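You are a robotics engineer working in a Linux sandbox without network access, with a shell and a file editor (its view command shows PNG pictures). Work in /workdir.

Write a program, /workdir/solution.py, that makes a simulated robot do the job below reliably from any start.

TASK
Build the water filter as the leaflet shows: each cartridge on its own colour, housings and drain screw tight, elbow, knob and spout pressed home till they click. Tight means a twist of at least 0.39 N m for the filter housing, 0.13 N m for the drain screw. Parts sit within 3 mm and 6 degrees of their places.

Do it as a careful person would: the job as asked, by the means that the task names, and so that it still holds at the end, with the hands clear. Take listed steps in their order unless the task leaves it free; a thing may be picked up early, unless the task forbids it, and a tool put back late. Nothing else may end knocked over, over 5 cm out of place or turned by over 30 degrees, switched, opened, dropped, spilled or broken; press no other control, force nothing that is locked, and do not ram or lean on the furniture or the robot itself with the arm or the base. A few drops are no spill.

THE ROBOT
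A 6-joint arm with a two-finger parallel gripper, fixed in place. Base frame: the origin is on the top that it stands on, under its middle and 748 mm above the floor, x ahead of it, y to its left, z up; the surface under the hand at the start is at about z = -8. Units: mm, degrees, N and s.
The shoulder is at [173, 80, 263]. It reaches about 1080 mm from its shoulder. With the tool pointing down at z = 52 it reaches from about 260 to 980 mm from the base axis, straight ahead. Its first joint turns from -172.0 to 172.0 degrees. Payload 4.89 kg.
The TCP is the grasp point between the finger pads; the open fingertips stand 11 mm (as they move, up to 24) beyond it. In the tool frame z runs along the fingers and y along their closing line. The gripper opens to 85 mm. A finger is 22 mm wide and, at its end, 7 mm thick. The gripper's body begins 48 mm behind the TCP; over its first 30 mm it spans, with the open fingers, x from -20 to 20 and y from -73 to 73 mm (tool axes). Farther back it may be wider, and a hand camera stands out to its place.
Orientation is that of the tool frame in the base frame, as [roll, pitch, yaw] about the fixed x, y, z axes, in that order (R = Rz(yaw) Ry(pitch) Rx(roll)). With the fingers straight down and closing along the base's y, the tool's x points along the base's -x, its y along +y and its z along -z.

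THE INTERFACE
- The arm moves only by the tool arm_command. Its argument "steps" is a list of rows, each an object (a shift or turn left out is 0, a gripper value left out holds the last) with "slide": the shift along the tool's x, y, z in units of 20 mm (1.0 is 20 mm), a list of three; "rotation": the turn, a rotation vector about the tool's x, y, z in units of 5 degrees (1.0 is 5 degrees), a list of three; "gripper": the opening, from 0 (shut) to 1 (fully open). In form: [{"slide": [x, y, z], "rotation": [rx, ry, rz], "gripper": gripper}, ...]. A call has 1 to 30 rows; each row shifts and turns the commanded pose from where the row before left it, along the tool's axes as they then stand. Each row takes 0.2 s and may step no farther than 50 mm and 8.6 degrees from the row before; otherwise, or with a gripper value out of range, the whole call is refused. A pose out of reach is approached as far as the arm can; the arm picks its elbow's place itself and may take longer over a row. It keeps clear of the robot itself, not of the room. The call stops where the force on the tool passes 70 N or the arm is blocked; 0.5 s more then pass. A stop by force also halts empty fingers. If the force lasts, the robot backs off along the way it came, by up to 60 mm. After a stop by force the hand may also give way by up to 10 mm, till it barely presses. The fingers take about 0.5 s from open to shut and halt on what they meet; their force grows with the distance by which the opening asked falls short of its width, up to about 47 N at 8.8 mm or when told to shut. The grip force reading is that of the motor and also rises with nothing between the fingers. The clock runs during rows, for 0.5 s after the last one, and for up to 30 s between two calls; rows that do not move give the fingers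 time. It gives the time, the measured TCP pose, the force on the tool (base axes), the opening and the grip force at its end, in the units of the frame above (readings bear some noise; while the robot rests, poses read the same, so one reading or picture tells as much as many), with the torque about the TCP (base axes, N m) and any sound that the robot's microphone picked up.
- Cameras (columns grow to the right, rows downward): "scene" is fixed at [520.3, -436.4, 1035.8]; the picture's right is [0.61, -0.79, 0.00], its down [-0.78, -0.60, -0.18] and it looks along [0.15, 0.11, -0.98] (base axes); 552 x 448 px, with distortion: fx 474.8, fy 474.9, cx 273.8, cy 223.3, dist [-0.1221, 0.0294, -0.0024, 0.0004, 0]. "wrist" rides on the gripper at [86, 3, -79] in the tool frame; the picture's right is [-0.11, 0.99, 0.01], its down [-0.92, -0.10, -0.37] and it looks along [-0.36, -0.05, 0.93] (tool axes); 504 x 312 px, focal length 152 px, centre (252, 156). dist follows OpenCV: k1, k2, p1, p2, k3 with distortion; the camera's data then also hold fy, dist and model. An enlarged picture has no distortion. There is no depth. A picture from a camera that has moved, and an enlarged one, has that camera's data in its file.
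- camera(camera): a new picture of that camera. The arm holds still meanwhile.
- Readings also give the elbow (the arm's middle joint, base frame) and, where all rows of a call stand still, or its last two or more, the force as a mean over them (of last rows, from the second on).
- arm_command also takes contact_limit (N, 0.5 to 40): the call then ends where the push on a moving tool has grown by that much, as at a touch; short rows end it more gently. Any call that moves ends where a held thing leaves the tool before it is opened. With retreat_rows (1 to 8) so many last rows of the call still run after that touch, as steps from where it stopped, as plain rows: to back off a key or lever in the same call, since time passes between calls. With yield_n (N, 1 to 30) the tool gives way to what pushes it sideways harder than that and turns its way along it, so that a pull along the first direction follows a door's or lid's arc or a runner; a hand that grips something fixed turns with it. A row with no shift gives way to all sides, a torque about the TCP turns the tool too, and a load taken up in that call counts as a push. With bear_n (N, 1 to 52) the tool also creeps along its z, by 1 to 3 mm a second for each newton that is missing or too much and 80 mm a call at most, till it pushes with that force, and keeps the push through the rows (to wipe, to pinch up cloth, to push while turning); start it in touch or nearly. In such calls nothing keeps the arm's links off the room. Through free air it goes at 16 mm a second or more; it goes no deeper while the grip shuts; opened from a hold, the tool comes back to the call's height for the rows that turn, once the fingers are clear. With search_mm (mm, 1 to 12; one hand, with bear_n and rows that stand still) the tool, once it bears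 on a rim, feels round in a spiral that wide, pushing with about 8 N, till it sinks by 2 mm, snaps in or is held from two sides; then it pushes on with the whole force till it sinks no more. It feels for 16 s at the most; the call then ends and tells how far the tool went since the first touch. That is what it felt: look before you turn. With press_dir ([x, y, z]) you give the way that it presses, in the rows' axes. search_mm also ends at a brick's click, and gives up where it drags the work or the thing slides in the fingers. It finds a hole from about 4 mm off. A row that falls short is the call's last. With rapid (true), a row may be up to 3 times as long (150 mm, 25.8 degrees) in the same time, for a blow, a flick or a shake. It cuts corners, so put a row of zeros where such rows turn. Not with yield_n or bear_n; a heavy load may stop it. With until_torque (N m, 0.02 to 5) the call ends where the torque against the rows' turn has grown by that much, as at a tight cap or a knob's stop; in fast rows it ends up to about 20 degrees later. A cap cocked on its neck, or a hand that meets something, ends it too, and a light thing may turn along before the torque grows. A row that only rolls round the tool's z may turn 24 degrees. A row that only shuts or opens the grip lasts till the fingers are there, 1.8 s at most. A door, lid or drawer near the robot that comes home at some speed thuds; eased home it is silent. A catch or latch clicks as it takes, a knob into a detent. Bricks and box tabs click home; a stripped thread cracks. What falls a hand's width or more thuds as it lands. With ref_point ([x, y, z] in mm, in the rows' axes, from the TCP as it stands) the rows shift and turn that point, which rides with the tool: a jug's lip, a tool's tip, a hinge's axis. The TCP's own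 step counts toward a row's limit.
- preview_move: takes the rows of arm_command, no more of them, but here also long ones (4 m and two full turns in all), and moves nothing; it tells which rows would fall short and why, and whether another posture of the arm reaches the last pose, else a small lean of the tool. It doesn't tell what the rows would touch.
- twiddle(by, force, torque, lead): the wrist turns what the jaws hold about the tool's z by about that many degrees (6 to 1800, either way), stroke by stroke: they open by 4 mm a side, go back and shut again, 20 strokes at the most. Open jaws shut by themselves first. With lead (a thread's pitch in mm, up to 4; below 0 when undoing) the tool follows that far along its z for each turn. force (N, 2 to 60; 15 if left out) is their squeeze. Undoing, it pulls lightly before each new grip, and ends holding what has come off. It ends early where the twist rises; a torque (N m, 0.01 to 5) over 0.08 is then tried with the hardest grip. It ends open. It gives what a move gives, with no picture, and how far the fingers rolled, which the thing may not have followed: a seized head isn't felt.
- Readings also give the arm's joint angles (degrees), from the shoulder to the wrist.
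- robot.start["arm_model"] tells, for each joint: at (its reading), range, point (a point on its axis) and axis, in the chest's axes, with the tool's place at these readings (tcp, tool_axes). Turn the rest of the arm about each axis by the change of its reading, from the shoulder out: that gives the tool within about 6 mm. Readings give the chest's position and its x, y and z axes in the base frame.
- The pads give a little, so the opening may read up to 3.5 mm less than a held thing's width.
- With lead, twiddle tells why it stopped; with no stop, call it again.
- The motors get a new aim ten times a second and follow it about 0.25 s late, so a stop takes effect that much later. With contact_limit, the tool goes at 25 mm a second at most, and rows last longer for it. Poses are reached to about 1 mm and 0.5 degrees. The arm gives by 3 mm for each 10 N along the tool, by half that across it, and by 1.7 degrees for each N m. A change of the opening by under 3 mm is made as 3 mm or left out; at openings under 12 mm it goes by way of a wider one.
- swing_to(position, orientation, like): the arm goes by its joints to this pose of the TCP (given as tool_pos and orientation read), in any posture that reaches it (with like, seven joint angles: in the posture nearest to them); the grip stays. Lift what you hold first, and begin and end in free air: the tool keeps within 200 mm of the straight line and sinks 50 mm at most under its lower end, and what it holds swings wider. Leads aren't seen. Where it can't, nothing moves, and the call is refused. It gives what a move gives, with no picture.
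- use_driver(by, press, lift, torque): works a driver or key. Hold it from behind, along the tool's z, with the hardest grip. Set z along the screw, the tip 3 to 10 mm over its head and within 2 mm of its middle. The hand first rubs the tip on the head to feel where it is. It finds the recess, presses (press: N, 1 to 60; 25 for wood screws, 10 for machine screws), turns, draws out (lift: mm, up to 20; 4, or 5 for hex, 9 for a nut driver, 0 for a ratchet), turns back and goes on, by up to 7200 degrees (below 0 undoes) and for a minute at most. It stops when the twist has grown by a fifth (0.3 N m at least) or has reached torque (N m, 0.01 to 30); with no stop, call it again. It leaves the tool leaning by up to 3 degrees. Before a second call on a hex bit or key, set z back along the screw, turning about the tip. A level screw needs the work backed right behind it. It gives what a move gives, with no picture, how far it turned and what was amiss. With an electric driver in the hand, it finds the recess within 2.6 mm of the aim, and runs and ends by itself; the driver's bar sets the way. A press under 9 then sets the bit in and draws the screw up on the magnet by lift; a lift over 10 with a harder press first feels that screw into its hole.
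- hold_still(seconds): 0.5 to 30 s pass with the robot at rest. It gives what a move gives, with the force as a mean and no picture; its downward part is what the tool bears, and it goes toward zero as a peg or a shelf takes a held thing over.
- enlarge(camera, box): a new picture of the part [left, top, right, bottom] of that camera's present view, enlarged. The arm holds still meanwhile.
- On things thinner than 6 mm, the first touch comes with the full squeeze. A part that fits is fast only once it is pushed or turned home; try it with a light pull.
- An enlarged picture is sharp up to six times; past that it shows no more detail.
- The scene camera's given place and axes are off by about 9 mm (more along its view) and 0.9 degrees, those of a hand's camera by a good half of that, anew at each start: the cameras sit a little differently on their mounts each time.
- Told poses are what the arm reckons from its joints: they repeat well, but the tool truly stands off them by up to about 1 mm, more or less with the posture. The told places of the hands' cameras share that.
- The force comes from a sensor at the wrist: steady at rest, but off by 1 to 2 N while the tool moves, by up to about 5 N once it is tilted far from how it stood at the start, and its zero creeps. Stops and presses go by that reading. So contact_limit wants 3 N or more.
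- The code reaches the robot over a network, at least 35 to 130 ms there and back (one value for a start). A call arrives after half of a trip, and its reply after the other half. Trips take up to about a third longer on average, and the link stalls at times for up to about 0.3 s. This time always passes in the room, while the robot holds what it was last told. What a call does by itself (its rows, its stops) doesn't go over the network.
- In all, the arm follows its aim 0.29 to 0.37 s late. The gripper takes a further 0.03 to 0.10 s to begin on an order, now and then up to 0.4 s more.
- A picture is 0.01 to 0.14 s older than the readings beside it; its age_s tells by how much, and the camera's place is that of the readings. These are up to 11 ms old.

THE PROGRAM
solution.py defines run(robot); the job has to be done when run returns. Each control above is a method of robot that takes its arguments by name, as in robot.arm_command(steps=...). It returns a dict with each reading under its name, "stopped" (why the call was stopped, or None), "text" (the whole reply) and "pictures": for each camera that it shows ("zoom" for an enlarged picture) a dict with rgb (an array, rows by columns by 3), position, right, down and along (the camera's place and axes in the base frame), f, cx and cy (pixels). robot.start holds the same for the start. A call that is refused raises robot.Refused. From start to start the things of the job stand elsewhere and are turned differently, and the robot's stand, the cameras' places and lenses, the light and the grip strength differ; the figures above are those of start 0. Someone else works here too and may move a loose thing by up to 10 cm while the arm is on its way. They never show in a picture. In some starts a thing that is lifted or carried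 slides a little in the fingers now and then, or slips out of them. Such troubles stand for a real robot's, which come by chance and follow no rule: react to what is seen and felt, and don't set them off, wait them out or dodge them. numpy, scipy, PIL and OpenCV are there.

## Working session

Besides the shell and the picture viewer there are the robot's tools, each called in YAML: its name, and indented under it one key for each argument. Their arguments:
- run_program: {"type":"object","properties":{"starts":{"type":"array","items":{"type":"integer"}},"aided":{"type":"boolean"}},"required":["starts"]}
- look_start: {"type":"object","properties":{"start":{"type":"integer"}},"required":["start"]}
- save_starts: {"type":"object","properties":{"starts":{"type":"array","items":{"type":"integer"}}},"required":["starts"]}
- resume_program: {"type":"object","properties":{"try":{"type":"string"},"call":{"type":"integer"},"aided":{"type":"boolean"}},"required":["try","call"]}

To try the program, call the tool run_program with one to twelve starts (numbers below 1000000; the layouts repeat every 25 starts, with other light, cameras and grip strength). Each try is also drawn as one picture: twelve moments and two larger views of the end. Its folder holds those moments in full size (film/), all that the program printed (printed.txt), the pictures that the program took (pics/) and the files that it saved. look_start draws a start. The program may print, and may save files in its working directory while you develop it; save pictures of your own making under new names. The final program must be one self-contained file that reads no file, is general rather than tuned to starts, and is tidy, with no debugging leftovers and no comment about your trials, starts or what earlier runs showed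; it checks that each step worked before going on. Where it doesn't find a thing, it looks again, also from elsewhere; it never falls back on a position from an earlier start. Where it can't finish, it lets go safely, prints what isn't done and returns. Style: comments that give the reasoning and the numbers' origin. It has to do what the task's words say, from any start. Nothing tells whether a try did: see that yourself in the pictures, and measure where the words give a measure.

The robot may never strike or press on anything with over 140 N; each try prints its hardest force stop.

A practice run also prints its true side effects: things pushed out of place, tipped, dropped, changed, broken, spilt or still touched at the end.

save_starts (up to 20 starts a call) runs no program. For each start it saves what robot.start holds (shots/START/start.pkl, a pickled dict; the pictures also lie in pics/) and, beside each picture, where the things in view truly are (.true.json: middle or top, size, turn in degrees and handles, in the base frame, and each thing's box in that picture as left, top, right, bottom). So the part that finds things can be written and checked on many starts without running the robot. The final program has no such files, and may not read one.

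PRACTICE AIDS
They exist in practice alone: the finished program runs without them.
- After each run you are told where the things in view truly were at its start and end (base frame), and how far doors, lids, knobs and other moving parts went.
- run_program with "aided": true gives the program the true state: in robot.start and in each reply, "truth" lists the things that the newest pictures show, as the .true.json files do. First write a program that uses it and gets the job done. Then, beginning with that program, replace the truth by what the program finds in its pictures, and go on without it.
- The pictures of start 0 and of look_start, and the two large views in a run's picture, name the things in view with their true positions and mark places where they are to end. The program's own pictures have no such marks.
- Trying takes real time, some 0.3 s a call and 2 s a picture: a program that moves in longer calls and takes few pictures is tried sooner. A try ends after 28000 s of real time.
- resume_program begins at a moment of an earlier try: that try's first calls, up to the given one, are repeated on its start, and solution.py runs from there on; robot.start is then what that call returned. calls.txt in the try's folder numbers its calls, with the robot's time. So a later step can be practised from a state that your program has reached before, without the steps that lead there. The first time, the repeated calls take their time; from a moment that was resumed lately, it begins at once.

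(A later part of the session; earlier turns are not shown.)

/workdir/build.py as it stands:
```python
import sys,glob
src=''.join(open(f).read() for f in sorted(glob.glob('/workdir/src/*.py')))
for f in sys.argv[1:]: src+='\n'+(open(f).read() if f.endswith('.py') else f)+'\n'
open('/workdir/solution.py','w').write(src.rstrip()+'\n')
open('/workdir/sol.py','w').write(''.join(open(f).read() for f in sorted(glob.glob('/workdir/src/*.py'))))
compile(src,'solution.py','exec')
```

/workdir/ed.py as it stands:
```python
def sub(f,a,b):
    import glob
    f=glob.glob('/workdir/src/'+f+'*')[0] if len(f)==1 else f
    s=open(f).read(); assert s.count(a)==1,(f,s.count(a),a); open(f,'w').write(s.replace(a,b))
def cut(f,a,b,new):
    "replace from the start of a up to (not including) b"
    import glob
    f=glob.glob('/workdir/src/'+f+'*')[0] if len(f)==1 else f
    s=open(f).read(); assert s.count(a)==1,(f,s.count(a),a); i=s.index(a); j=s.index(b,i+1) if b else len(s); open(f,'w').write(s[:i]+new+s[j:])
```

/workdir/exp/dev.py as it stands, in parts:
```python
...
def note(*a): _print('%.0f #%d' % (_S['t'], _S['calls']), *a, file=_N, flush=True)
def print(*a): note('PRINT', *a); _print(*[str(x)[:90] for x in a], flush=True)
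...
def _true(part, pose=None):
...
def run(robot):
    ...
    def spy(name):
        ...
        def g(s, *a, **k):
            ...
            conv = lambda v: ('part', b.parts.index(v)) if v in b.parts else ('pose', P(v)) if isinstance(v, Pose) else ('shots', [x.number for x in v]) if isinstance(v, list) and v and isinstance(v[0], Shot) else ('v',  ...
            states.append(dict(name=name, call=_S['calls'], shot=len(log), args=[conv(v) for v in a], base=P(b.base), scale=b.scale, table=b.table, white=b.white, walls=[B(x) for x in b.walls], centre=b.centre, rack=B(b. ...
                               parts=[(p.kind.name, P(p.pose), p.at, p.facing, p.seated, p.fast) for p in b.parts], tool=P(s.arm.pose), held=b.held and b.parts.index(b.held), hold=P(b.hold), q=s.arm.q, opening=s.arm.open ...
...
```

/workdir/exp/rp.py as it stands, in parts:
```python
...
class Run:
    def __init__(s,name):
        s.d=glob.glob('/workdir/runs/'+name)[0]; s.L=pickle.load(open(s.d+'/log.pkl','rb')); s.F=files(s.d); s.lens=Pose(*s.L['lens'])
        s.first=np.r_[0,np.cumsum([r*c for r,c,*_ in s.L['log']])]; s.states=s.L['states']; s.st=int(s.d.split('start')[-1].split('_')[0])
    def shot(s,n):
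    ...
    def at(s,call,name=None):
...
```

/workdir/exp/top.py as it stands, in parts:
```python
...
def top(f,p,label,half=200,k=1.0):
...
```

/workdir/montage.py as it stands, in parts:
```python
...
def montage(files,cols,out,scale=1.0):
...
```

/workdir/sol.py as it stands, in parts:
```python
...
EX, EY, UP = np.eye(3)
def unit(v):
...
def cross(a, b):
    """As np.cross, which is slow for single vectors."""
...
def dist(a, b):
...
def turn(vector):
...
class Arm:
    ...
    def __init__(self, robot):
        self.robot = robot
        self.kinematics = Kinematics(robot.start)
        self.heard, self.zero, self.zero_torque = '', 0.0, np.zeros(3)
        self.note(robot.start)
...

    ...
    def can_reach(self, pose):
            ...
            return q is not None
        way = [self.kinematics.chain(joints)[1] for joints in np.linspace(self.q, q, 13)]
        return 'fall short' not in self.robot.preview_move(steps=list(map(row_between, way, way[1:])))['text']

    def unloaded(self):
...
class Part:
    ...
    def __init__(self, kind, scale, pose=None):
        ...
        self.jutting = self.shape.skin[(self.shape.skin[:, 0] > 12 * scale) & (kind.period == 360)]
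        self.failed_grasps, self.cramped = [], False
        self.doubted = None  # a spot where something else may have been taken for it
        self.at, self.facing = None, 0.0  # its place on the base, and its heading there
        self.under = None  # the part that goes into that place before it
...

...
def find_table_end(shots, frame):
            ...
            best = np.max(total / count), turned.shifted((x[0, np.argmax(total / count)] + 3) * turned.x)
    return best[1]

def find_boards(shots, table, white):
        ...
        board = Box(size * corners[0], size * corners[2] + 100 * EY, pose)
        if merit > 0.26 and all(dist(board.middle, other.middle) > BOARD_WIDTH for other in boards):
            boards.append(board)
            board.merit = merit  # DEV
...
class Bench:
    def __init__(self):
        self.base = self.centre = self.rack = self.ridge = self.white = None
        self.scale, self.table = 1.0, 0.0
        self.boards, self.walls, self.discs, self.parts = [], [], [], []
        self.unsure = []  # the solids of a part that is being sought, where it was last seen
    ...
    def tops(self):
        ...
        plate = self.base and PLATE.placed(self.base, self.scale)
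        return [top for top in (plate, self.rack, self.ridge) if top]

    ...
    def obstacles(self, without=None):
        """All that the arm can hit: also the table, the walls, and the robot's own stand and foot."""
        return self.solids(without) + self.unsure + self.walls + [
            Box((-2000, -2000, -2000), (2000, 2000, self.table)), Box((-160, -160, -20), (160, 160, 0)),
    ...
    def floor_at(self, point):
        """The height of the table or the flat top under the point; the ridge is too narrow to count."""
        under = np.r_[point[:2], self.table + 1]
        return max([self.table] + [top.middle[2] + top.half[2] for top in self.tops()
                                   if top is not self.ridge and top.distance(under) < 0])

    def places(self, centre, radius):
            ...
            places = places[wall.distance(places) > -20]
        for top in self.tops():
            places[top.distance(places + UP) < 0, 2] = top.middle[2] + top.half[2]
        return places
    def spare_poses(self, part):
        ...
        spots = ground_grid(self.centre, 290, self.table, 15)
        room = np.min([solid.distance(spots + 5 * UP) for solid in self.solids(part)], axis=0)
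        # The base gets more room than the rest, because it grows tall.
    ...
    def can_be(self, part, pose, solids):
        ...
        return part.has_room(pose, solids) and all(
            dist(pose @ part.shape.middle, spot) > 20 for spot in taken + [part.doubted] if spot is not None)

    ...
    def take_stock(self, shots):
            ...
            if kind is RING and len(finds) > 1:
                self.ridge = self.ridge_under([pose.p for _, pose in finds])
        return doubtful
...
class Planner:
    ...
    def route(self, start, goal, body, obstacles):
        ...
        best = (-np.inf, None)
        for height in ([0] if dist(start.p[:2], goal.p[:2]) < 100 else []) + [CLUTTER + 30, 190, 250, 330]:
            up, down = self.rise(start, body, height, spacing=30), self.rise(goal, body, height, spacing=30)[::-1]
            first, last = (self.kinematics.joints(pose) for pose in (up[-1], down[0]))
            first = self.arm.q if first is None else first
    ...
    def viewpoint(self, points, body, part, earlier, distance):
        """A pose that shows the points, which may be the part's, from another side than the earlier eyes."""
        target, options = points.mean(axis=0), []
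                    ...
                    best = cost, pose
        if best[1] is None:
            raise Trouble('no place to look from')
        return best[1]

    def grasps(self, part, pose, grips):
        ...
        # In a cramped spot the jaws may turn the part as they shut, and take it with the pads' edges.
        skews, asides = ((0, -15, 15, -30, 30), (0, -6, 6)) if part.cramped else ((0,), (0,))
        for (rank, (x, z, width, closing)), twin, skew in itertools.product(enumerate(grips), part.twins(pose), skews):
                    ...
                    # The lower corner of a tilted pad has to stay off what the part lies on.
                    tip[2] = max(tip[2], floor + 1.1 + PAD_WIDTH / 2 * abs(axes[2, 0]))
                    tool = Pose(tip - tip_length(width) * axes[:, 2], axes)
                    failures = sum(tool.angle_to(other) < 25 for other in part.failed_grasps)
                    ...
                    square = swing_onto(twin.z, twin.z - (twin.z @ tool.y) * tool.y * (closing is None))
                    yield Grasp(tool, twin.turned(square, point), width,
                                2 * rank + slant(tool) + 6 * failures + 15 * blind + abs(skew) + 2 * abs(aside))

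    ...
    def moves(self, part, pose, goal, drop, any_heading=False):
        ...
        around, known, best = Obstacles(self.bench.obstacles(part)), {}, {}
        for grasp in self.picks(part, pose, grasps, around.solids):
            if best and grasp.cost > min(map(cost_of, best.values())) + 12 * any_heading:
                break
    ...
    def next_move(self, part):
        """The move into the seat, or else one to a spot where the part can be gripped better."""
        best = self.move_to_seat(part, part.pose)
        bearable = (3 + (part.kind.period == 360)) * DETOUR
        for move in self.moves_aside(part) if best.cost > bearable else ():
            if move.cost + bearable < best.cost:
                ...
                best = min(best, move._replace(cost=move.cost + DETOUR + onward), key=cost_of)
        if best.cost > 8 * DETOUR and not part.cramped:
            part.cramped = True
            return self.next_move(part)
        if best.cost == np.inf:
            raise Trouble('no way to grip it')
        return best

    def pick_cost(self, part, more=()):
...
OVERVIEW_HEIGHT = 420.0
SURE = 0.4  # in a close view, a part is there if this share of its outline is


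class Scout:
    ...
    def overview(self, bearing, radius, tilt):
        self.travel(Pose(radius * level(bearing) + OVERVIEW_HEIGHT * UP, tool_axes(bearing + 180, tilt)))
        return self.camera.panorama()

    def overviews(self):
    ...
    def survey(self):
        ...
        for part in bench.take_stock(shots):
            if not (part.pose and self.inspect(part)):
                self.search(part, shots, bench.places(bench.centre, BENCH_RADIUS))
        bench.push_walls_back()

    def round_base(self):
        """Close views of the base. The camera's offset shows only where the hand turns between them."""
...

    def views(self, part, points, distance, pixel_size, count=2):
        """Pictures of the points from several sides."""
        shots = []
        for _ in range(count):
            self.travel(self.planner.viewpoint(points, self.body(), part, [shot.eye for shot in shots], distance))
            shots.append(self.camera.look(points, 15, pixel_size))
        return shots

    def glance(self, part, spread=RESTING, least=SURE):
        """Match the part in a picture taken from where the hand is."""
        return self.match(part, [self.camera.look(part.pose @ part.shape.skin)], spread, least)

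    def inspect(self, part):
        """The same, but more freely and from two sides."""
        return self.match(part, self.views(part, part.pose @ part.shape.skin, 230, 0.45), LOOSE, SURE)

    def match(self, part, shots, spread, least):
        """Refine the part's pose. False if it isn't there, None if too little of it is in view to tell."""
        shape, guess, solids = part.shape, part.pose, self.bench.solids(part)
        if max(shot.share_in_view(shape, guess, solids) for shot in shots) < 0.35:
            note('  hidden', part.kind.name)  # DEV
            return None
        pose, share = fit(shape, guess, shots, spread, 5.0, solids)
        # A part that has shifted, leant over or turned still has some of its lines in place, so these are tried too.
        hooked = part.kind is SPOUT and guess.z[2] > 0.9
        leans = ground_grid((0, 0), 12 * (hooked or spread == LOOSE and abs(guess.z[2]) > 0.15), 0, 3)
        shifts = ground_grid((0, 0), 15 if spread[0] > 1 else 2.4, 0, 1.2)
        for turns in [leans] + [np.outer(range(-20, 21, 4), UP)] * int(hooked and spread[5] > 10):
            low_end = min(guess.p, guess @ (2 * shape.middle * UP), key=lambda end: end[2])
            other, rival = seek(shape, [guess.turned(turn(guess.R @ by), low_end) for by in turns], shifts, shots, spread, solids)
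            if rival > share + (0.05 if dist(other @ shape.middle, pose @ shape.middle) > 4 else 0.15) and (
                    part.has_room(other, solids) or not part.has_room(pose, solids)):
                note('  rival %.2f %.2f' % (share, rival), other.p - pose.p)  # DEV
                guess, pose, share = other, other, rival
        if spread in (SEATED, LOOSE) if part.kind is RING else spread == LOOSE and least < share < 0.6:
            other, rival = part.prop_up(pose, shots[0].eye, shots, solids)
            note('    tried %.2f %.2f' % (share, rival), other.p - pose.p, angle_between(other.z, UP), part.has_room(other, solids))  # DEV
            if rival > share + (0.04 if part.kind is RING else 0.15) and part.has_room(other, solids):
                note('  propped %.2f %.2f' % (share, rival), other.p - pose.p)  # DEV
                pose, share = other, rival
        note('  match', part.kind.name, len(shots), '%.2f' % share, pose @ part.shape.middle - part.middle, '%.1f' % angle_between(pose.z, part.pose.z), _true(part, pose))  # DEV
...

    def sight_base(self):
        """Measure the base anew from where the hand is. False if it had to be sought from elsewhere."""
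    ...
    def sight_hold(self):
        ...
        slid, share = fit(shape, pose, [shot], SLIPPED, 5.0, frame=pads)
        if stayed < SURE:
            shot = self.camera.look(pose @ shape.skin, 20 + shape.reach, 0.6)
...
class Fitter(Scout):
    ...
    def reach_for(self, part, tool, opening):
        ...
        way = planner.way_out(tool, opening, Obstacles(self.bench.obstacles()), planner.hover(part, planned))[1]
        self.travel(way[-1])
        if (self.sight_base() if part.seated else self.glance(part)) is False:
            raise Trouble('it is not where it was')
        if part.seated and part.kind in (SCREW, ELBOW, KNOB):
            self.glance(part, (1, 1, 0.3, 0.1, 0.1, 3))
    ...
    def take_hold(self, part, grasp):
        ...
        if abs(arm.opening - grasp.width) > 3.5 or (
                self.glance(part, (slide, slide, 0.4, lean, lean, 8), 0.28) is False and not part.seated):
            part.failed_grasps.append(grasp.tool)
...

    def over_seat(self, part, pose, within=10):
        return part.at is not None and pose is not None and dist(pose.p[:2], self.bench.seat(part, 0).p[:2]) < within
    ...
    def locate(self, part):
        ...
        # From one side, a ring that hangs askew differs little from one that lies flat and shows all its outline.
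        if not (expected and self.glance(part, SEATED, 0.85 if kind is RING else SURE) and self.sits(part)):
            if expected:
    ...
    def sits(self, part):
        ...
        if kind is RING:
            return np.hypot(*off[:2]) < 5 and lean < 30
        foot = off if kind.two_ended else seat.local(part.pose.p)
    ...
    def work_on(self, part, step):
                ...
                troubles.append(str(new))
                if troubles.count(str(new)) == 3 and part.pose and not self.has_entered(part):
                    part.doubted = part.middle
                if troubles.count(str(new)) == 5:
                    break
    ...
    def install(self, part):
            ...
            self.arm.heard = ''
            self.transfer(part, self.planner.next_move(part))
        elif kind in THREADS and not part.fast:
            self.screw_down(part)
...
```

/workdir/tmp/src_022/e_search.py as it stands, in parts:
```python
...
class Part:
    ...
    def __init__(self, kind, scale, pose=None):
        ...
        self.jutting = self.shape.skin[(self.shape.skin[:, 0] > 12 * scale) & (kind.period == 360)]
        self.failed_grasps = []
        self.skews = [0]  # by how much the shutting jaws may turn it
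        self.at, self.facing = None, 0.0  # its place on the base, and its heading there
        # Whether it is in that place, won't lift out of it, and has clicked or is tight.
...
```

```bash
cd /workdir && cat > tmp/e1.py <<'EOF'
import sys; sys.path.insert(0,'/workdir')
from ed import *
# 1 survey coverage
sub('h','''        self.travel(Pose(radius * level(bearing) + OVERVIEW_HEIGHT * UP, tool_axes(bearing + 180, tilt)))
        return self.camera.panorama()
''','''        camera = self.camera
        # Brackets and lenses differ: at no tilt, the picture is to reach 25 degrees back toward the robot.
        edge = camera.lens.R @ (0, -camera.picture['cy'], camera.picture['f'])
        axes = tool_axes(bearing + 180, tilt + 25 - np.degrees(np.arctan2(edge[0], edge[2])))
        self.travel(self.planner.lifted(Pose(radius * level(bearing), axes), OVERVIEW_HEIGHT))
        return camera.panorama()
''')
# 2 planner bounds
sub('b','''        way = [self.kinematics.chain(joints)[1] for joints in np.linspace(self.q, q, 13)]
        return 'fall short' not in self.robot.preview_move(steps=list(map(row_between, way, way[1:])))['text']
''','''        posture = tuple(np.round(q / (6, 6, 3, 12, 12, 30)))
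        if posture not in self.previews:
            way = [self.kinematics.chain(joints)[1] for joints in np.linspace(self.q, q, 13)]
            self.previews[posture] = self.robot.preview_move(steps=list(map(row_between, way, way[1:])))['text']
        return 'fall short' not in self.previews[posture]
''')
sub('b','''        self.kinematics = Kinematics(robot.start)
''','''        self.kinematics, self.previews = Kinematics(robot.start), {}
''')
sub('g','''if part.cramped else ((0,), (0,))''','''if pose is part.cramped else ((0,), (0,))''')
sub('g','''and not part.cramped:
            part.cramped = True''','''and part.cramped is not part.pose:
            part.cramped = part.pose''')
sub('e','''        self.failed_grasps, self.cramped = [], False
        self.doubted = None  # a spot where something else may have been taken for it
''','''        self.failed_grasps = []
        self.cramped = None  # a pose of it in which no plain grasp will do
''')
sub('g','''        for grasp in self.picks(part, pose, grasps, around.solids):
''','''        for grasp in itertools.islice(self.picks(part, pose, grasps, around.solids), 120):
''')
sub('g','''self.moves_aside(part) if best.cost > bearable''','''self.moves_aside(part)[:24] if best.cost > bearable''') if 0 else 0
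# 3 route
sub('g','''        for height in ([0] if dist(start.p[:2], goal.p[:2]) < 100 else []) + [CLUTTER + 30, 190, 250, 330]:
            up, down = self.rise(start, body, height, spacing=30), self.rise(goal, body, height, spacing=30)[::-1]
''','''        heights = ([0] if dist(start.p[:2], goal.p[:2]) < 100 else []) + [CLUTTER + 30, 190, 250, 330]
        # Close by a wall, the hand has to draw in toward the robot before it can turn.
        for radius, height in itertools.product((np.inf, 750, 600), heights):
            up, down = (self.rise(pose, body, height, spacing=30) for pose in (start, goal))
            for leg in (up, down):
                while np.hypot(*leg[-1].p[:2]) > radius:
                    leg.append(leg[-1].shifted(-30 * level(heading(leg[-1].p))))
            down.reverse()
''')
# 4 search takes the best
sub('f','''            dist(pose @ part.shape.middle, spot) > 20 for spot in taken + [part.doubted] if spot is not None)''','''dist(pose @ part.shape.middle, spot) > 20 for spot in taken)''')
sub('f','''and all(
dist''','''and all(dist''')
cut('h','    def views(self','    def sight_base','''    def views(self, part, points, distance, pixel_size, count=2):
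        """Pictures of the points from several sides, as far as the arm gets there."""
        shots = []
        for _ in range(count):
            pose = self.planner.viewpoint(points, self.body(), part, [shot.eye for shot in shots], distance)
            if pose:
                self.travel(pose)
            shots.append(self.camera.look(points, 15, pixel_size))
        return shots

    def glance(self, part, spread=RESTING, least=LIKELY):
        """Refine the part's pose from where the hand is. False if it isn't there, None if it is hidden."""
        shots = [self.camera.look(part.pose @ part.shape.skin)]
        if not self.in_view(part, shots):
            note('  hidden', part.kind.name)  # DEV
            return None
        pose, share = self.match(part, shots, spread)
        if share > least:
            part.pose = pose
        return bool(share > least)

    def inspect(self, part):
        """Match the part more freely, and from two sides."""
        shots = self.views(part, part.pose @ part.shape.skin, 230, 0.45)
        return self.match(part, shots, LOOSE) if self.in_view(part, shots) else (part.pose, 0.0)

    def in_view(self, part, shots):
        return any(shot.share_in_view(part.shape, part.pose, self.bench.solids(part)) > 0.35 for shot in shots)

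    def match(self, part, shots, spread):
        """The pose near the part's own that suits the pictures best, and the share of its outline that is there."""
        shape, guess, solids = part.shape, part.pose, self.bench.solids(part)
        pose, share = fit(shape, guess, shots, spread, 5.0, solids)
        # A part that has shifted, leant over or turned still has some of its lines in place, so these are tried too.
        hooked = part.kind is SPOUT and guess.z[2] > 0.9
        leans = ground_grid((0, 0), 12 * (hooked or spread == LOOSE and abs(guess.z[2]) > 0.15), 0, 3)
        shifts = ground_grid((0, 0), 15 if spread[0] > 1 else 2.4, 0, 1.2)
        for turns in [leans] + [np.outer(range(-20, 21, 4), UP)] * int(hooked and spread[5] > 10):
            low_end = min(guess.p, guess @ (2 * shape.middle * UP), key=lambda end: end[2])
            other, rival = seek(shape, [guess.turned(turn(guess.R @ by), low_end) for by in turns], shifts, shots, spread, solids)
            if rival > share + (0.05 if dist(other @ shape.middle, pose @ shape.middle) > 4 else 0.15) and (
                    part.has_room(other, solids) or not part.has_room(pose, solids)):
                note('  rival %.2f %.2f' % (share, rival), other.p - pose.p)  # DEV
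                guess, pose, share = other, other, rival
        if spread in (SEATED, LOOSE) if part.kind is RING else spread == LOOSE and LIKELY < share < CERTAIN:
            other, rival = part.prop_up(pose, shots[0].eye, shots, solids)
            note('    tried %.2f %.2f' % (share, rival), other.p - pose.p, angle_between(other.z, UP), part.has_room(other, solids))  # DEV
            if rival > share + (0.04 if part.kind is RING else 0.15) and part.has_room(other, solids):
                note('  propped %.2f %.2f' % (share, rival), other.p - pose.p)  # DEV
                pose, share = other, rival
        note('  match', part.kind.name, len(shots), '%.2f' % share, pose @ part.shape.middle - part.middle, '%.1f' % angle_between(pose.z, part.pose.z), _true(part, pose))  # DEV
        # A bare boss has much the outline of a ring, and a wooden edge that of a tube, but not their colours.
        red, green, _ = colour = part.colour(pose, shots, solids) / self.bench.white
        return pose, share * {RING: green < 0.8 * red, TUBE: suits(colour, TUBE)}.get(part.kind, True)

    def leads(self, part, overviews):
        """Poses that the part may have: its last one, then what shows round there, then all over the bench."""
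        bench = self.bench

        def showing(shots, places):
            return (pose for _, pose in itertools.islice(bench.candidates(part, shots, places, thorough=True), 6))

        if part.pose:
            near = bench.places(part.middle, 170)
            yield part.pose
            if len(near) and not overviews:
                yield from showing(self.views(part, near, 330, 1.1, 3), near)
        yield from showing(overviews or self.overviews(), bench.places(bench.centre, BENCH_RADIUS))

    def find(self, part, overviews=()):
        """Look closely at lead after lead till one is certain. Gives the best pose, None if none is likely."""
        bench, last, best = self.bench, part.pose, (None, LIKELY)
        bench.unsure = part.solids() if last else []
        if part.at is not None:
            bench.unsure += part.solids(bench.seat(part, part.kind.rest))
        try:
            for part.pose in self.leads(part, overviews):
                best = max(best, self.inspect(part), key=share_of)
                # Any round thing lends a ring much of its outline.
                if share_of(best) > CERTAIN + 0.15 * (part.kind is RING):
                    break
                bench.unsure += part.solids(best[0]) if best[0] else []
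        finally:
            bench.unsure, part.pose = [], best[0] or last
        return best[0]

''')
sub('h','''SURE = 0.4  # in a close view, a part is there if this share of its outline is
''','''# The share of a part's outline that a close view has to show. A lookalike gives up to 0.55.
LIKELY, CERTAIN = 0.4, 0.57
''')
sub('h','''            if not (part.pose and self.inspect(part)):
                self.search(part, shots, bench.places(bench.centre, BENCH_RADIUS))
''','''            part.pose = self.find(part, shots)
''')
sub('h','stayed < SURE','stayed < LIKELY')
sub('g','''        if best[1] is None:
            raise Trouble('no place to look from')
        return best[1]''','''        return best[1]''')
sub('g','''from another side than the earlier eyes."""''','''from another side than the earlier eyes; or None."""''')
sub('i','''0.85 if kind is RING else SURE)''','''0.85 if kind is RING else LIKELY)''')
sub('i','''                self.inspect(part)
            else:
                part.seated = False
                self.find(part)
''','''                part.pose = max((part.pose, LIKELY), self.inspect(part), key=share_of)[0]
            else:
                part.seated = False
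                if not self.find(part):
                    raise Trouble('it is nowhere to be seen')
                bench.push_walls_back()
''')
sub('i','''                if troubles.count(str(new)) == 3 and part.pose and not self.has_entered(part):
                    part.doubted = part.middle
''','')
sub('i','''else self.glance(part)) is False:''','''else self.glance(part, least=least)) is False:''')
sub('i','''        self.travel(way[-1])
        if (self.sight''','''        self.travel(way[-1])
        # Where it lies, the spout mirrors the table and hardly shows.
        least = FAINT if part.kind is SPOUT and planned.z[2] < 0.9 else LIKELY
        if (self.sight''')
sub('i','lean, lean, 8), 0.28)','lean, lean, 8), FAINT)')
sub('h','LIKELY, CERTAIN = 0.4, 0.57','FAINT, LIKELY, CERTAIN = 0.28, 0.4, 0.57')
# ridge
sub('f','''self.base = self.centre = self.rack = self.ridge = self.white = None''','''self.base = self.centre = self.rack = self.white = None''')
sub('f','''self.boards, self.walls, self.discs, self.parts = [], [], [], []''','''self.boards, self.walls, self.ridge, self.discs, self.parts = [], [], [], [], []''')
sub('f','''(plate, self.rack, self.ridge) if top]''','''(plate, self.rack) if top]''')
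sub('f','''self.solids(without) + self.unsure + self.walls''','''self.solids(without) + self.unsure + self.ridge + self.walls''')
sub('f','''        """The height of the table or the flat top under the point; the ridge is too narrow to count."""
        under = np.r_[point[:2], self.table + 1]
        return max([self.table] + [top.middle[2] + top.half[2] for top in self.tops()
                                   if top is not self.ridge and top.distance(under) < 0])''','''        """The height of the table or the flat top under the point."""
        under = np.r_[point[:2], self.table + 1]
        return max([self.table] + [top.middle[2] + top.half[2] for top in self.tops() if top.distance(under) < 0])''')
sub('f','''        for top in self.tops():
            places''','''        for top in self.tops() + self.ridge:
            places''')
sub('f','''for solid in self.solids(part)], axis=0)''','''for solid in self.solids(part) + self.ridge], axis=0)''')
sub('f','''self.ridge = self.ridge_under([pose.p for _, pose in finds])''','''self.ridge = [self.ridge_under([pose.p for _, pose in finds])]''')
# 5 rings
sub('i','''            return np.hypot(*off[:2]) < 5 and lean < 30''','''            # Round its boss a ring can't lean by over 17 degrees; if it does, one side is hooked inside the rim.
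            return np.hypot(*off[:2]) < 5 and lean < 18''')
sub('g','''                    tip[2] = max(tip[2], floor + 1.1 + PAD_WIDTH / 2 * abs(axes[2, 0]))
                    tool = Pose(tip - tip_length(width) * axes[:, 2], axes)''','''                    raised = max(floor + 1.1 + PAD_WIDTH / 2 * abs(axes[2, 0]) - tip[2], 0)
                    tool = Pose(tip + raised * UP - tip_length(width) * axes[:, 2], axes)''')
sub('g','''                    yield Grasp(tool, twin.turned(square, point), width,
                                2 * rank + slant(tool) + 6 * failures + 15 * blind + abs(skew) + 2 * abs(aside))''','''                    shaky = abs(skew) + 2 * abs(aside) + 2 * raised ** 2 * (part.kind is RING)
                    yield Grasp(tool, twin.turned(square, point), width,
                                2 * rank + slant(tool) + 6 * failures + 15 * blind + shaky)''')
sub('exp/dev.py','ridge=B(b.ridge)','ridge=B(b.ridge[0] if b.ridge else None)')
EOF
python3 tmp/e1.py && python3 build.py exp/dev.py && cat exp/rp.py exp/top.py exp/t7.py; grep -n "ridge" exp/*.py | cut -c1-160
```

```text
"replay: R=Run('018_start0'); f,args,shots=R.at(call,name) rebuilds the Fitter at a logged call; draw(shot,[(shape,pose,colour)])"
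import sys; sys.path+=['.','exp']
from data import *
import types,sol,builtins
from montage import montage
np.set_printoptions(precision=1,suppress=True,linewidth=200)
sol.note=lambda *a:print(*a); sol._true=lambda *a:''
class Run:
    def __init__(s,name):
        s.d=glob.glob('/workdir/runs/'+name)[0]; s.L=pickle.load(open(s.d+'/log.pkl','rb')); s.F=files(s.d); s.lens=Pose(*s.L['lens'])
        s.first=np.r_[0,np.cumsum([r*c for r,c,*_ in s.L['log']])]; s.states=s.L['states']; s.st=int(s.d.split('start')[-1].split('_')[0])
    def shot(s,n):
        rows,cols,tp,tR,w=s.L['log'][n]; F=iter(s.F[s.first[n]:])
        sh=Shot(mosaic([[pic(next(F)) for i in range(cols)] for j in range(rows)]),carried(Pose(tp,tR),hand_spheres(w,s.lens)),s.L['cal'][3]); sh.tool=Pose(tp,tR); return sh
    def at(s,call,name=None):
        return s.build(min((x for x in s.states if name in (None,x['name'])),key=lambda x:abs(x['call']-call)))
    def build(s,x):
        f=Fitter(types.SimpleNamespace(preview_move=lambda **k:{'text':''},start=pickle.load(open('shots/%d/start.pkl'%(s.st%25),'rb')))); b=f.bench
        f.camera.lens=f.planner.lens=s.lens
        P=lambda p:p and Pose(*p); B=lambda v:v and Box(-v[2],v[2],Pose(v[0],v[1]))
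        b.base,b.scale,b.table,b.white,b.walls,b.rack,b.ridge,b.boards=P(x['base']),x['scale'],x['table'],x['white'],[B(v) for v in x.get('walls',[])],B(x['rack']),B(x['ridge']),[B(v) for v in x['boards']]
        b.centre=P(s.states[0]['base']).p
        for name,pose,at,facing,seated,fast in x['parts']:
            p=Part([k for k,_ in KIT if k.name==name][0],b.scale,P(pose)); p.at,p.facing,p.seated,p.fast=at,facing,seated,fast; b.parts.append(p)
        f.arm.pose=f.arm.aim=P(x['tool']); f.arm.q=x['q']; f.arm.opening=x['opening']
        if x.get('held') is not None: b.held,b.hold=b.parts[x['held']],P(x['hold'])
        args=[b.parts[v] if t=='part' else P(v) if t=='pose' else [s.shot(n) for n in v] if t=='shots' else v for t,v in x['args']]
        n=iter(range(x['shot'],9999)); f.camera.look=lambda *a,**k:s.shot(next(n))
        return f,args,x
def draw(shot,items,solids=(),size=620,crop=None,gain=1.3):
    im=np.clip(shot.rgb[...,::-1]*gain,0,255).astype('u1'); lo=np.zeros(2)
    if crop is not None:
        px=shot.project(crop); lo=np.clip(px.min(0)-25,0,None).astype(int); hi=(px.max(0)+25).astype(int); im=im[lo[1]:hi[1],lo[0]:hi[0]]
    k=size/max(im.shape); im=cv2.resize(im,None,fx=k,fy=k,interpolation=cv2.INTER_CUBIC)
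    for (shape,pose),c in zip(items,[(0,255,0),(255,0,255),(0,255,255),(255,255,0)]*9):
        for u in (shot.project(shot.outline(shape,pose,7*shot.pixel_size(pose@shape.middle)/k,solids)[0])-lo+0.5)*k-0.5: cv2.circle(im,tuple((u*16).astype(int)),12,c,-1,cv2.LINE_AA,4)
    return im
"plan view of the bench at a call: top.py RUN '[(start,call),...]'"
from rp import *
ims=[]; sol.note=lambda *a:0
def top(f,p,label,half=200,k=1.0):
    b=f.bench; c=p.middle; g=np.stack(np.meshgrid(np.arange(-half,half,1/k),np.arange(half,-half,-1/k)),-1); n=len(g); im=np.full((n,n,3),235,'u1')
    for z in (3,10,20,35,45,60,100,140):
        P=np.c_[g.reshape(-1,2)+c[:2],np.full(n*n,b.table+z)]
        for s in b.obstacles(p):
            if dist(s.middle,c)<s.reach+1.5*half and s.distance(P[::37]).min()<15: im[(s.distance(P)<0).reshape(n,n)]=int(210-1.3*z)
    for q in p.pose@np.concatenate([r.skin(1.5) for r in p.shape.rods]): cv2.circle(im,(int((q[0]-c[0]+half)*k),int((half-q[1]+c[1])*k)),1,(0,0,220),-1)
    cv2.arrowedLine(im,(n//2,n//2),tuple((n//2-unit(c[:2])*(150,-150)).astype(int)),(200,100,0),1,tipLength=.05)
    cv2.putText(im,'%s %s z%.0f'%(label,p.kind.name,c[2]-b.table),(4,14),0,.45,(0,120,0)); return im
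if __name__=='__main__':
  for st,call in eval(sys.argv[2]):
    R=Run('%s_start%d'%(sys.argv[1],st)); f,args,x=R.at(call,'install'); ims.append(top(f,args[0],'%d #%d'%(st,x['call'])))
  montage(ims,4,'tmp/m1.png')
import sys,time; sys.path+=['.','exp']
from data import *
import types
np.set_printoptions(precision=0,suppress=True)
import sol; sol.note=lambda *a:0
N=[0]
def pv(**k): N[0]+=1; return {'text':''}
def setup(st):
    b=pickle.load(open('tmp/bench%s.pkl'%st,'rb')); start=pickle.load(open('shots/%d/start.pkl'%(st%25),'rb'))
    for p in b.parts: p.kind=[k for k,_ in KIT if k.name==p.kind.name][0]
    f=Fitter(types.SimpleNamespace(start=start,preview_move=pv)); f.bench=f.planner.bench=b
    b.discs=[CARTRIDGES[int(at[0]/76)+1] for at in BOSSES]; b.centre=b.base.p; b.held=None;
    return f
desc=lambda t:'%.0f/%.0f'%(wrap(heading(t.y)+90-heading(t.p)-180),np.degrees(np.arcsin(t.x[2])))
def dry(f):
    N[0]=0; b=f.bench; out=[]; t0=time.time(); T=[t0]
    def transfer(part,m):
        g,goal=m.grasp,m.goal; line='|%s %s>%s c%.0f/%.0f'%(part.kind.name.split()[-1][:4],desc(g.tool),desc(goal@g.hold.inverse()),g.cost,m.cost)
        try: f.planner.route(g.tool.shifted(20*UP),goal.shifted((20+part.scale*(part.kind.entry-part.kind.rest))*UP)@g.hold.inverse(),f.planner.body(g.width,g.hold@part.shape.skin),Obstacles(b.obstacles(part)))
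        except Trouble: line+=' NOROUTE'
        part.pose=goal
        if not f.over_seat(part,goal): line+=' (table)'
        if time.time()-T[0]>4: line+=' %.0fs'%(time.time()-T[0])
        T[0]=time.time()
        if m.cost>25 or line.count(' ')>2 or part.kind in (ELBOW,): out.append(line)
    def locate(part):
        part.seated=part.fast=part.at is not None and f.sits(part); part.proud=0
        if part.seated: part.pose=b.seat(part,part.kind.home)
    def recover(part,t): raise SystemExit(part.kind.name+' FAIL '+str(t))
    f.transfer,f.locate,f.recover=transfer,locate,recover
    try: out.append(str(f.build()))
    except SystemExit as e: out.append(str(e))
    return ' '.join(out)+' total %.0fs previews %d'%(time.time()-t0,N[0])
def one(st): return '%d: '%st+dry(setup(st))
if __name__=='__main__':
    from multiprocessing import Pool
    STARTS=list(range(200,212))+[214,215,217,222]
    for l in Pool(2).imap(one,[int(a) for a in sys.argv[1:]] or STARTS): print(l,flush=True)
exp/c3.py:2:OURS=('filter','ring','tube','cartridge','screw','knob','elbow','spout')
exp/dev.py:18:_NAMES = {'white cartridge': 'sediment', 'black cartridge': 'carbon', 'orange cartridge': 'resin', 'knob': 'flow knob', 'base': 'filter base'}
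exp/dev.py:51:            states.append(dict(name=name, call=_S['calls'], shot=len(log), args=[conv(v) for v in a], base=P(b.base), scale=b.scale, table=b.table
exp/rp.py:21:        b.base,b.scale,b.table,b.white,b.walls,b.rack,b.ridge,b.boards=P(x['base']),x['scale'],x['table'],x['white'],[B(v) for v in x.get('walls',[
exp/t2.py:4:NAME={'seal ring':'ring','core tube':'tube','white cartridge':'sediment','black cartridge':'carbon','orange cartridge':'resin','housing':'housing','
```

```bash
cd /workdir && export OMP_NUM_THREADS=1 OPENBLAS_NUM_THREADS=1 && sed -i "s/B(x\['ridge'\]),\[B(v) for v in x\['boards'\]\]/[B(x['ridge'])] if x['ridge'] else [],[B(v) for v in x['boards']]/" exp/rp.py && sed -i "s/b.centre=b.base.p; b.held=None;/b.centre=b.base.p; b.held=None; b.ridge=[b.ridge] if isinstance(b.ridge,Box) else b.ridge or []; b.unsure=[]/" exp/t7.py && rm -f tmp/m1.png && python3 exp/top.py 031 "[(230,1315),(238,631),(249,584),(235,2129),(233,1571),(235,2317),(229,53768)]"
```

```text
(no output)
```

View /workdir/tmp/m1.png

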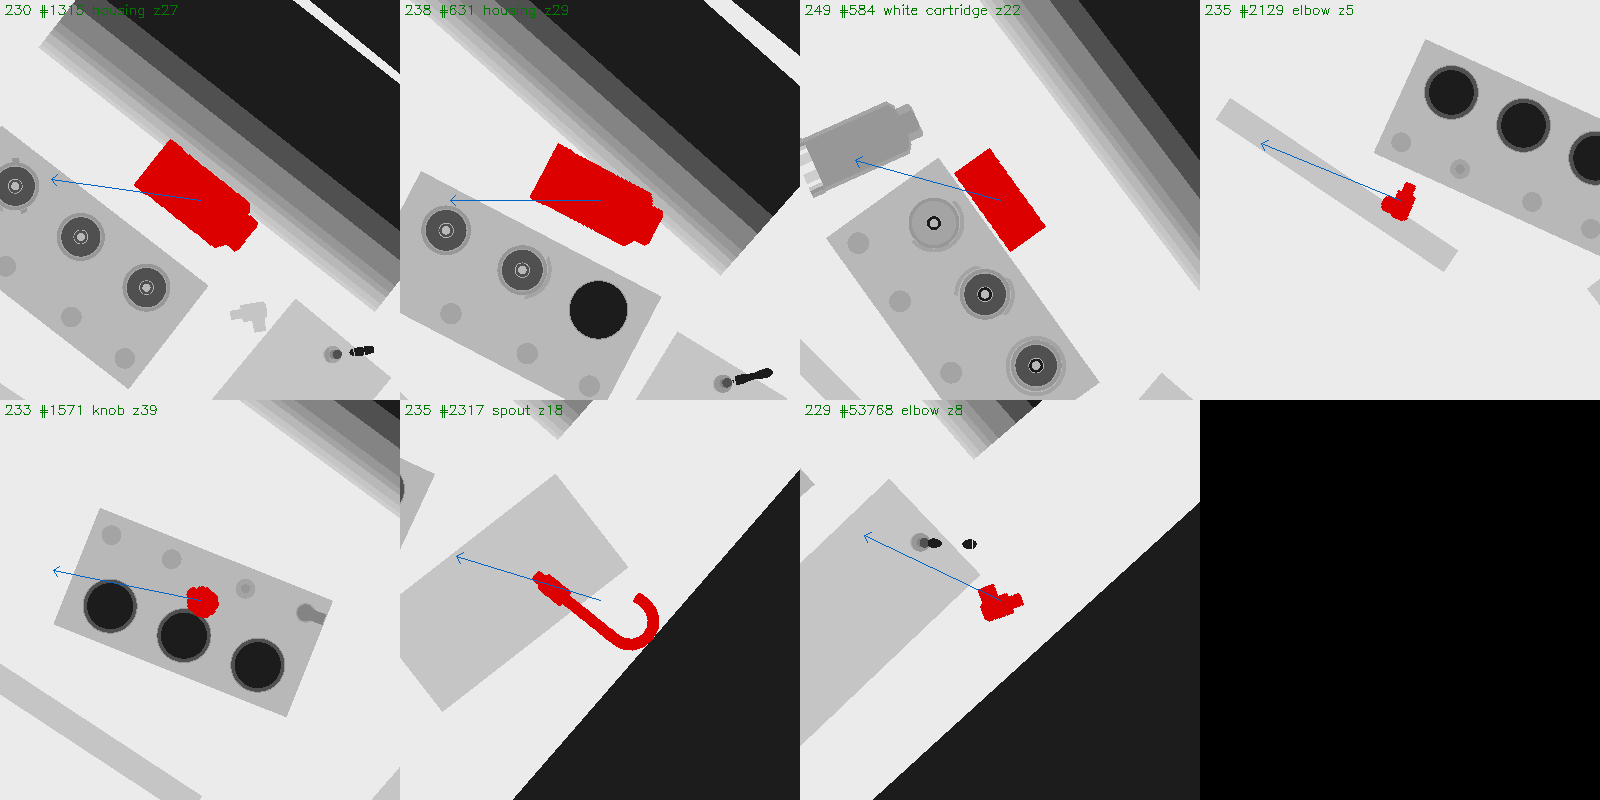

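```bash
cd /workdir && export OMP_NUM_THREADS=1 OPENBLAS_NUM_THREADS=1 && cat > tmp/e2.py <<'EOF'
import sys; sys.path.insert(0,'/workdir')
from ed import *
sub('g','''        if best.cost == np.inf:
            raise Trouble('no way to grip it')
        return best
''','''        return best if best.grasp else None

    def nudge(self, part):
        """How the shut fingertips can push the part toward more room: their way down beside it, and the push."""
        bench, body, skin = self.bench, self.body(0), part.pose @ part.shape.skin
        around, including = Obstacles(bench.obstacles(part)), Obstacles(bench.obstacles())
        # What it lies on is not in its way.
        beside = [solid for solid in bench.solids(part) + bench.walls
                  if solid.distance(skin + 3 * UP).min() < solid.distance(skin).min() + 2 or solid.distance(skin).min() > 3]

        def room(push):
            gaps = np.min([solid.distance(skin + push) for solid in beside], axis=0)
            return -np.inf if gaps.min() < -4 else np.minimum(gaps, 60).mean() - 0.1 * abs(np.hypot(*(part.middle + push)[:2]) - 600)

        options = []
        for way in spokes(36):
            pushes = np.outer(np.arange(10, 40 + 1.5 * part.shape.reach, 10), way)
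            rooms = list(itertools.takewhile(np.isfinite, map(room, pushes)))
            # The tips meet it in line with its bulk, so that it doesn't just swing round.
            offsets = skin - skin.mean(axis=0)
            in_line = np.abs(offsets @ cross(UP, way)) < 14
            back = skin.mean(axis=0) + (offsets[in_line] @ way).min(initial=0) * way
            for azimuth, tilt in itertools.product(range(0, 360, 90) if len(rooms) > 2 else (), range(-45, 46, 15)):
                axes = tool_axes(heading(way) + azimuth, tilt)
                tip = back - (14 + (4 + 20 * abs(axes[2, 0])) * (azimuth % 180 == 0)) * way
                tip[2] = max(tip[2] - 8, bench.floor_at(part.middle) + 3 + PAD_WIDTH / 2 * abs(axes[2, 0]))
                tool = Pose(tip - tip_length(0) * axes[:, 2], axes)
                options.append((slant(tool) + 5 * (azimuth % 180 == 0) - max(rooms[2:]), tool, pushes[2 + np.argmax(rooms[2:])]))
        best = (np.inf, None, None)
        for cost, tool, push in sorted(options, key=lambda option: option[0]):
            if cost < best[0]:
                cost += max(self.strain(tool.shifted(share * push), body, around) for share in np.linspace(0, 1, 6))
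            if cost < best[0]:
                strain, way = self.way_out(tool, 0, including, self.hover(part, part.pose))
                best = min(best, (cost + strain, way[0], push), key=lambda option: option[0])
        if best[1] is None:
            raise Trouble('no way to grip it')
        note('  nudge %.0f' % best[0], best[2], 'az %.0f tilt %.0f' % (heading(best[1].y) + 90, np.degrees(np.arcsin(best[1].x[2]))))  # DEV
        return best[1:]
''')
sub('g','''where the part can be gripped better."""''','''where the part can be gripped better, or else None."""''')
sub('i','''    def over_seat(self''','''    def nudge(self, part):
        """Push a part out of a spot where the jaws can't get round it."""
        arm = self.arm
        tool, push = self.planner.nudge(part)
        self.reach_for(part, tool, 0)
        start = arm.pose
        arm.shift(push, contact_limit=5)
        # The tips come down some 7 mm short of it.
        part.pose = part.pose.shifted(max(dist(arm.pose.p, start.p) - 7, 0) * unit(push))
        arm.shift(-5 * unit(push))
        self.let_go(part, 0)

    def over_seat(self''')
sub('i','''            self.transfer(part, self.planner.next_move(part))
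''','''            move = self.planner.next_move(part)
            if move:
                self.transfer(part, move)
            else:
                self.nudge(part)
''')
EOF
python3 tmp/e2.py && python3 build.py exp/dev.py && cat > exp/n1.py <<'EOF'
from rp import *
from top import top
import time
from multiprocessing import Pool
def one(a):
    st,call=a; out=[]; sol.note=lambda *a:out.append(' '.join(map(str,a)))
    R=Run('031_start%d'%st); f,args,x=R.at(call,'install'); p=args[0]; t=time.time()
    if len(sys.argv)>1:
        m=f.planner.next_move(p); out.append('move %s %.0fs'%(m and round(m.cost),time.time()-t)); t=time.time()
    try:
        tool,push=f.planner.nudge(p); p.pose=p.pose.shifted(push); out.append('%.0fs'%(time.time()-t)); t=time.time()
        m=f.planner.next_move(p); out.append('then %s %.0fs'%(m and round(m.cost),time.time()-t))
    except Trouble as e: out.append(str(e))
    return '%d %s: '%(st,p.kind.name)+' | '.join(out),top(f,p,'%d'%st)
res=Pool(2).map(one,[(230,1315),(238,631),(249,584),(235,2129),(233,1571),(235,2317),(229,53768)],1)
for l,_ in res: print(l)
montage([i for _,i in res],4,'tmp/m1.png')
EOF
rm -f tmp/m1.png; time python3 exp/n1.py 1
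```

```text
230 housing: move None 2s | no way to grip it
238 housing: move None 2s |   nudge 1 [ 23.  -19.3   0. ] az 140 tilt -15 | 2s | then None 2s
249 white cartridge: move None 3s |   nudge -9 [-55.   95.3   0. ] az 210 tilt 30 | 3s | then 30 1s
235 elbow: move None 0s | no way to grip it
233 knob: move None 8s |   nudge 10 [ 26. -15.   0.] az 60 tilt -30 | 5s | then None 8s
235 spout: move None 2s | no way to grip it
229 elbow: move None 1s | no way to grip it
real	0m34.023s
user	0m51.543s
sys	0m0.929s
```

```bash
cd /workdir && export OMP_NUM_THREADS=1 OPENBLAS_NUM_THREADS=1 && cat > exp/n2.py <<'EOF'
from rp import *
import collections
for st,call in [(230,1315),(238,631),(235,2129),(233,1571),(235,2317),(229,53768)]:
    R=Run('031_start%d'%st); f,args,x=R.at(call,'install'); p=args[0]; b=f.bench; pl=f.planner
    p.cramped=p.pose
    G=list(pl.grasps(p,p.pose,p.kind.grips)); ok=[g for g in G if pl.kinematics.joints(g.tool) is not None]
    print(st,p.kind.name,p.middle,'r %.0f'%np.hypot(*p.middle[:2]),'z',p.pose.z,'x',p.pose.x,len(G),'reachable',len(ok),'walls',[round(float(w.distance(p.middle))) for w in b.walls])
    O=b.obstacles(p); name=lambda s:'wall' if s in b.walls else 'board' if s in b.boards else 'rack' if s is b.rack else 'ridge' if s in b.ridge else 'table' if s.reach>2000 else '%s%.0f'%(type(s).__name__,s.reach)
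    res=[]
    for g in ok:
        S=np.r_[carried(g.tool,pl.body(g.opening)),pl.kinematics.bulk(pl.kinematics.joints(g.tool))[0]+(0,0,0,10)]
        d=sorted(((float((s.distance(S[:,:3])-S[:,3]).min()),name(s),int((s.distance(S[:,:3])-S[:,3]).argmin()),) for s in O))
        res.append((d[0][0],[(round(a),n,g.tool.local(S[k,:3]).round().tolist()) for a,n,k in d[:2]],'az %.0f tilt %.0f'%(heading(g.tool.y)+90,np.degrees(np.arcsin(g.tool.x[2])))))
    for r in sorted(res,key=lambda r:-r[0])[:3]: print('   ',r[1:])
EOF
python3 exp/n2.py
```

```text
230 housing [ 795.1 -109.8   24.6] r 803 z [ 0.8 -0.6 -0. ] x [-0.  0. -1.] 1170 reachable 840 walls [224, 352]
    ([(2, 'board', [8.0, 30.0, 17.0]), (14, 'table', [-8.0, 30.0, 17.0])], 'az 112 tilt 30')
    ([(2, 'board', [-8.0, -30.0, 17.0]), (12, 'Rod36', [84.0, 1.0, -89.0])], 'az -68 tilt -30')
    ([(2, 'board', [-0.0, 34.0, 7.0]), (11, 'Rod7', [-0.0, 0.0, -146.0])], 'az 112 tilt 40')
238 housing [774.3   3.   20.1] r 774 z [ 0.9 -0.5 -0. ] x [-0.  0. -1.] 1170 reachable 912 walls [238, 393]
    ([(3, 'board', [7.0, -40.0, 12.0]), (4, 'Rod50', [-7.0, 65.0, -86.0])], 'az 2 tilt 20')
    ([(3, 'board', [-8.0, 40.0, 12.0]), (5, 'Rod53', [-7.0, -65.0, -86.0])], 'az 182 tilt -10')
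    ([(3, 'board', [8.0, -40.0, 12.0]), (5, 'Rod53', [7.0, 65.0, -86.0])], 'az 2 tilt 10')
235 elbow [ 551.9 -225.7    2.8] r 596 z [-0.4 -0.9  0. ] x [-0.7  0.3 -0.7] 390 reachable 336 walls [508, 426]
    ([(-6, 'ridge', [-7.0, 29.0, 17.0]), (-5, 'Box141', [0.0, -34.0, 8.0])], 'az -7 tilt 30')
    ([(-6, 'ridge', [7.0, -29.0, 17.0]), (-5, 'Box141', [-0.0, 34.0, 8.0])], 'az 173 tilt -30')
    ([(-6, 'ridge', [7.0, 29.0, 17.0]), (-4, 'Rod12', [-7.0, -52.0, -29.0])], 'az -52 tilt -30')
233 knob [ 621.1 -126.2   37.7] r 634 z [ 0.6 -0.5  0.6] x [ 0.1 -0.7 -0.7] 3120 reachable 2712 walls [385, 445]
    ([(-1, 'Rod12', [-0.0, -29.0, 2.0]), (1, 'Rod28', [7.0, 24.0, 19.0])], 'az 270 tilt 60')
    ([(-1, 'Rod12', [-0.0, -29.0, 2.0]), (1, 'Rod28', [7.0, 24.0, 19.0])], 'az 270 tilt 60')
    ([(-1, 'Rod12', [0.0, 29.0, 2.0]), (1, 'Rod28', [-8.0, -24.0, 19.0])], 'az 90 tilt -50')
235 spout [ 969.4 -296.2   15.9] r 1014 z [ 0.8 -0.6 -0.2] x [0.6 0.8 0. ] 780 reachable 297 walls [287, 64]
    ([(6, 'rack', [8.0, -16.0, 16.0]), (9, 'table', [8.0, 16.0, 20.0])], 'az 126 tilt -10')
    ([(6, 'rack', [7.0, -16.0, 16.0]), (9, 'table', [8.0, 16.0, 20.0])], 'az 126 tilt -20')
    ([(4, 'table', [8.0, 16.0, 20.0]), (12, 'Rod18', [92.0, -84.0, -242.0])], 'az 111 tilt -30')
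229 elbow [ 960.4 -456.7   -0.7] r 1063 z [-0.9 -0.3  0. ] x [-0.3  0.9 -0.1] 1170 reachable 180 walls [288, 61]
    ([(4, 'table', [8.0, 28.0, 18.0]), (5, 'Rod8', [-7.0, 63.0, -80.0])], 'az 185 tilt -30')
    ([(4, 'table', [-8.0, 28.0, 18.0]), (5, 'Rod8', [7.0, -63.0, -80.0])], 'az 5 tilt 30')
    ([(1, 'Rod39', [7.0, 63.0, -80.0]), (2, 'rack', [8.0, 28.0, 4.0])], 'az 185 tilt -30')
```

```bash
cd /workdir && export OMP_NUM_THREADS=1 OPENBLAS_NUM_THREADS=1 && cat > exp/n3.py <<'EOF'
from rp import *
import collections
for st,call in [(235,2317),(229,53768)]:
    R=Run('031_start%d'%st); f,args,x=R.at(call,'install'); p=args[0]; b=f.bench; pl=f.planner
    p.cramped=p.pose
    G=list(pl.grasps(p,p.pose,p.kind.grips)); ok=[g for g in G if pl.kinematics.joints(g.tool) is not None]
    O=b.obstacles(); name=lambda s:'wall' if s in b.walls else 'board' if s in b.boards else 'rack' if s is b.rack else 'ridge' if s in b.ridge else 'table' if s.reach>2000 else '%s%.0f'%(type(s).__name__,s.reach)
    res=[]; OO=Obstacles(O)
    for g in ok:
        if pl.strain(g.tool,pl.body(g.opening),OO)==np.inf: continue
        out=[]
        for back in (0,45,90):
            way=pl.rise(g.tool,pl.body(g.opening),110,back); w=(99,)
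            for k,t in enumerate(way):
                q=pl.kinematics.joints(t)
                if q is None: w=(-99,k); break
                S=np.r_[carried(t,pl.body(g.opening)),pl.kinematics.bulk(q)[0]+(0,0,0,10)]
                w=min([w]+[(round(float((s.distance(S[:,:3])-S[:,3]).min())),k,name(s),t.local(S[(s.distance(S[:,:3])-S[:,3]).argmin(),:3]).round().tolist()) for s in O])
            out.append(w)
        print(st,'az %.0f tilt %.0f c%.0f'%(heading(g.tool.y)+90,np.degrees(np.arcsin(g.tool.x[2])),g.cost),out)
        if len(res)>6: break
        res.append(1)
    print('picks',len(list(pl.picks(p,p.pose,G,b.obstacles(p)))),'spare',[s.p for s in b.spare_poses(p)])
EOF
python3 exp/n3.py
```

```text
235 az 141 tilt -20 c3 [(2, 0, 'table', [7.0, 16.0, 20.0]), (2, 0, 'table', [7.0, 16.0, 20.0]), (2, 0, 'table', [7.0, 16.0, 20.0])]
235 az 141 tilt -20 c15 [(4, 0, 'table', [7.0, 16.0, 20.0]), (4, 0, 'table', [7.0, 16.0, 20.0]), (4, 0, 'table', [7.0, 16.0, 20.0])]
235 az 141 tilt -20 c15 [(2, 0, 'table', [7.0, 16.0, 20.0]), (2, 0, 'table', [7.0, 16.0, 20.0]), (2, 0, 'table', [7.0, 16.0, 20.0])]
235 az 141 tilt -10 c14 [(2, 0, 'table', [7.0, 16.0, 20.0]), (2, 0, 'table', [7.0, 16.0, 20.0]), (2, 0, 'table', [7.0, 16.0, 20.0])]
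235 az 126 tilt -20 c18 [(2, 0, 'table', [8.0, 16.0, 20.0]), (2, 0, 'table', [8.0, 16.0, 20.0]), (2, 0, 'table', [8.0, 16.0, 20.0])]
235 az 126 tilt -20 c30 [(4, 0, 'Rod35', [-8.0, 16.0, 20.0]), (4, 0, 'Rod35', [-8.0, 16.0, 20.0]), (4, 0, 'Rod35', [-8.0, 16.0, 20.0])]
235 az 126 tilt -20 c30 [(2, 0, 'table', [8.0, 16.0, 20.0]), (2, 0, 'table', [8.0, 16.0, 20.0]), (2, 0, 'table', [8.0, 16.0, 20.0])]
235 az 156 tilt -20 c18 [(2, 0, 'table', [8.0, 16.0, 20.0]), (2, 0, 'table', [8.0, 16.0, 20.0]), (2, 0, 'table', [8.0, 16.0, 20.0])]
picks 21 spare [array([ 414.2, -378.6,    5.5]), array([ 414.2, -336.8,    5.5])]
229 az 185 tilt -30 c20 [(-14, 4, 'Rod7', [-7.0, 58.0, -58.0]), (-15, 2, 'Rod39', [7.0, 63.0, -80.0]), (-15, 2, 'Rod39', [7.0, 63.0, -80.0])]
229 az 185 tilt -30 c32 [(-15, 4, 'Rod7', [7.0, 61.0, -73.0]), (-15, 4, 'Rod7', [-7.0, 61.0, -73.0]), (-13, 3, 'Rod7', [-7.0, 63.0, -80.0])]
229 az 5 tilt 30 c20 [(-14, 4, 'Rod7', [7.0, -59.0, -66.0]), (-15, 2, 'Rod39', [-7.0, -63.0, -80.0]), (-15, 2, 'Rod39', [-7.0, -63.0, -80.0])]
229 az 5 tilt 30 c32 [(-15, 4, 'Rod7', [-7.0, -61.0, -73.0]), (-15, 4, 'Rod7', [7.0, -61.0, -73.0]), (-13, 3, 'Rod7', [-7.0, -61.0, -73.0])]
picks 0 spare [array([ 364.6, -443.5,    0.5]), array([ 364.6, -430.9,    0.5])]
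```

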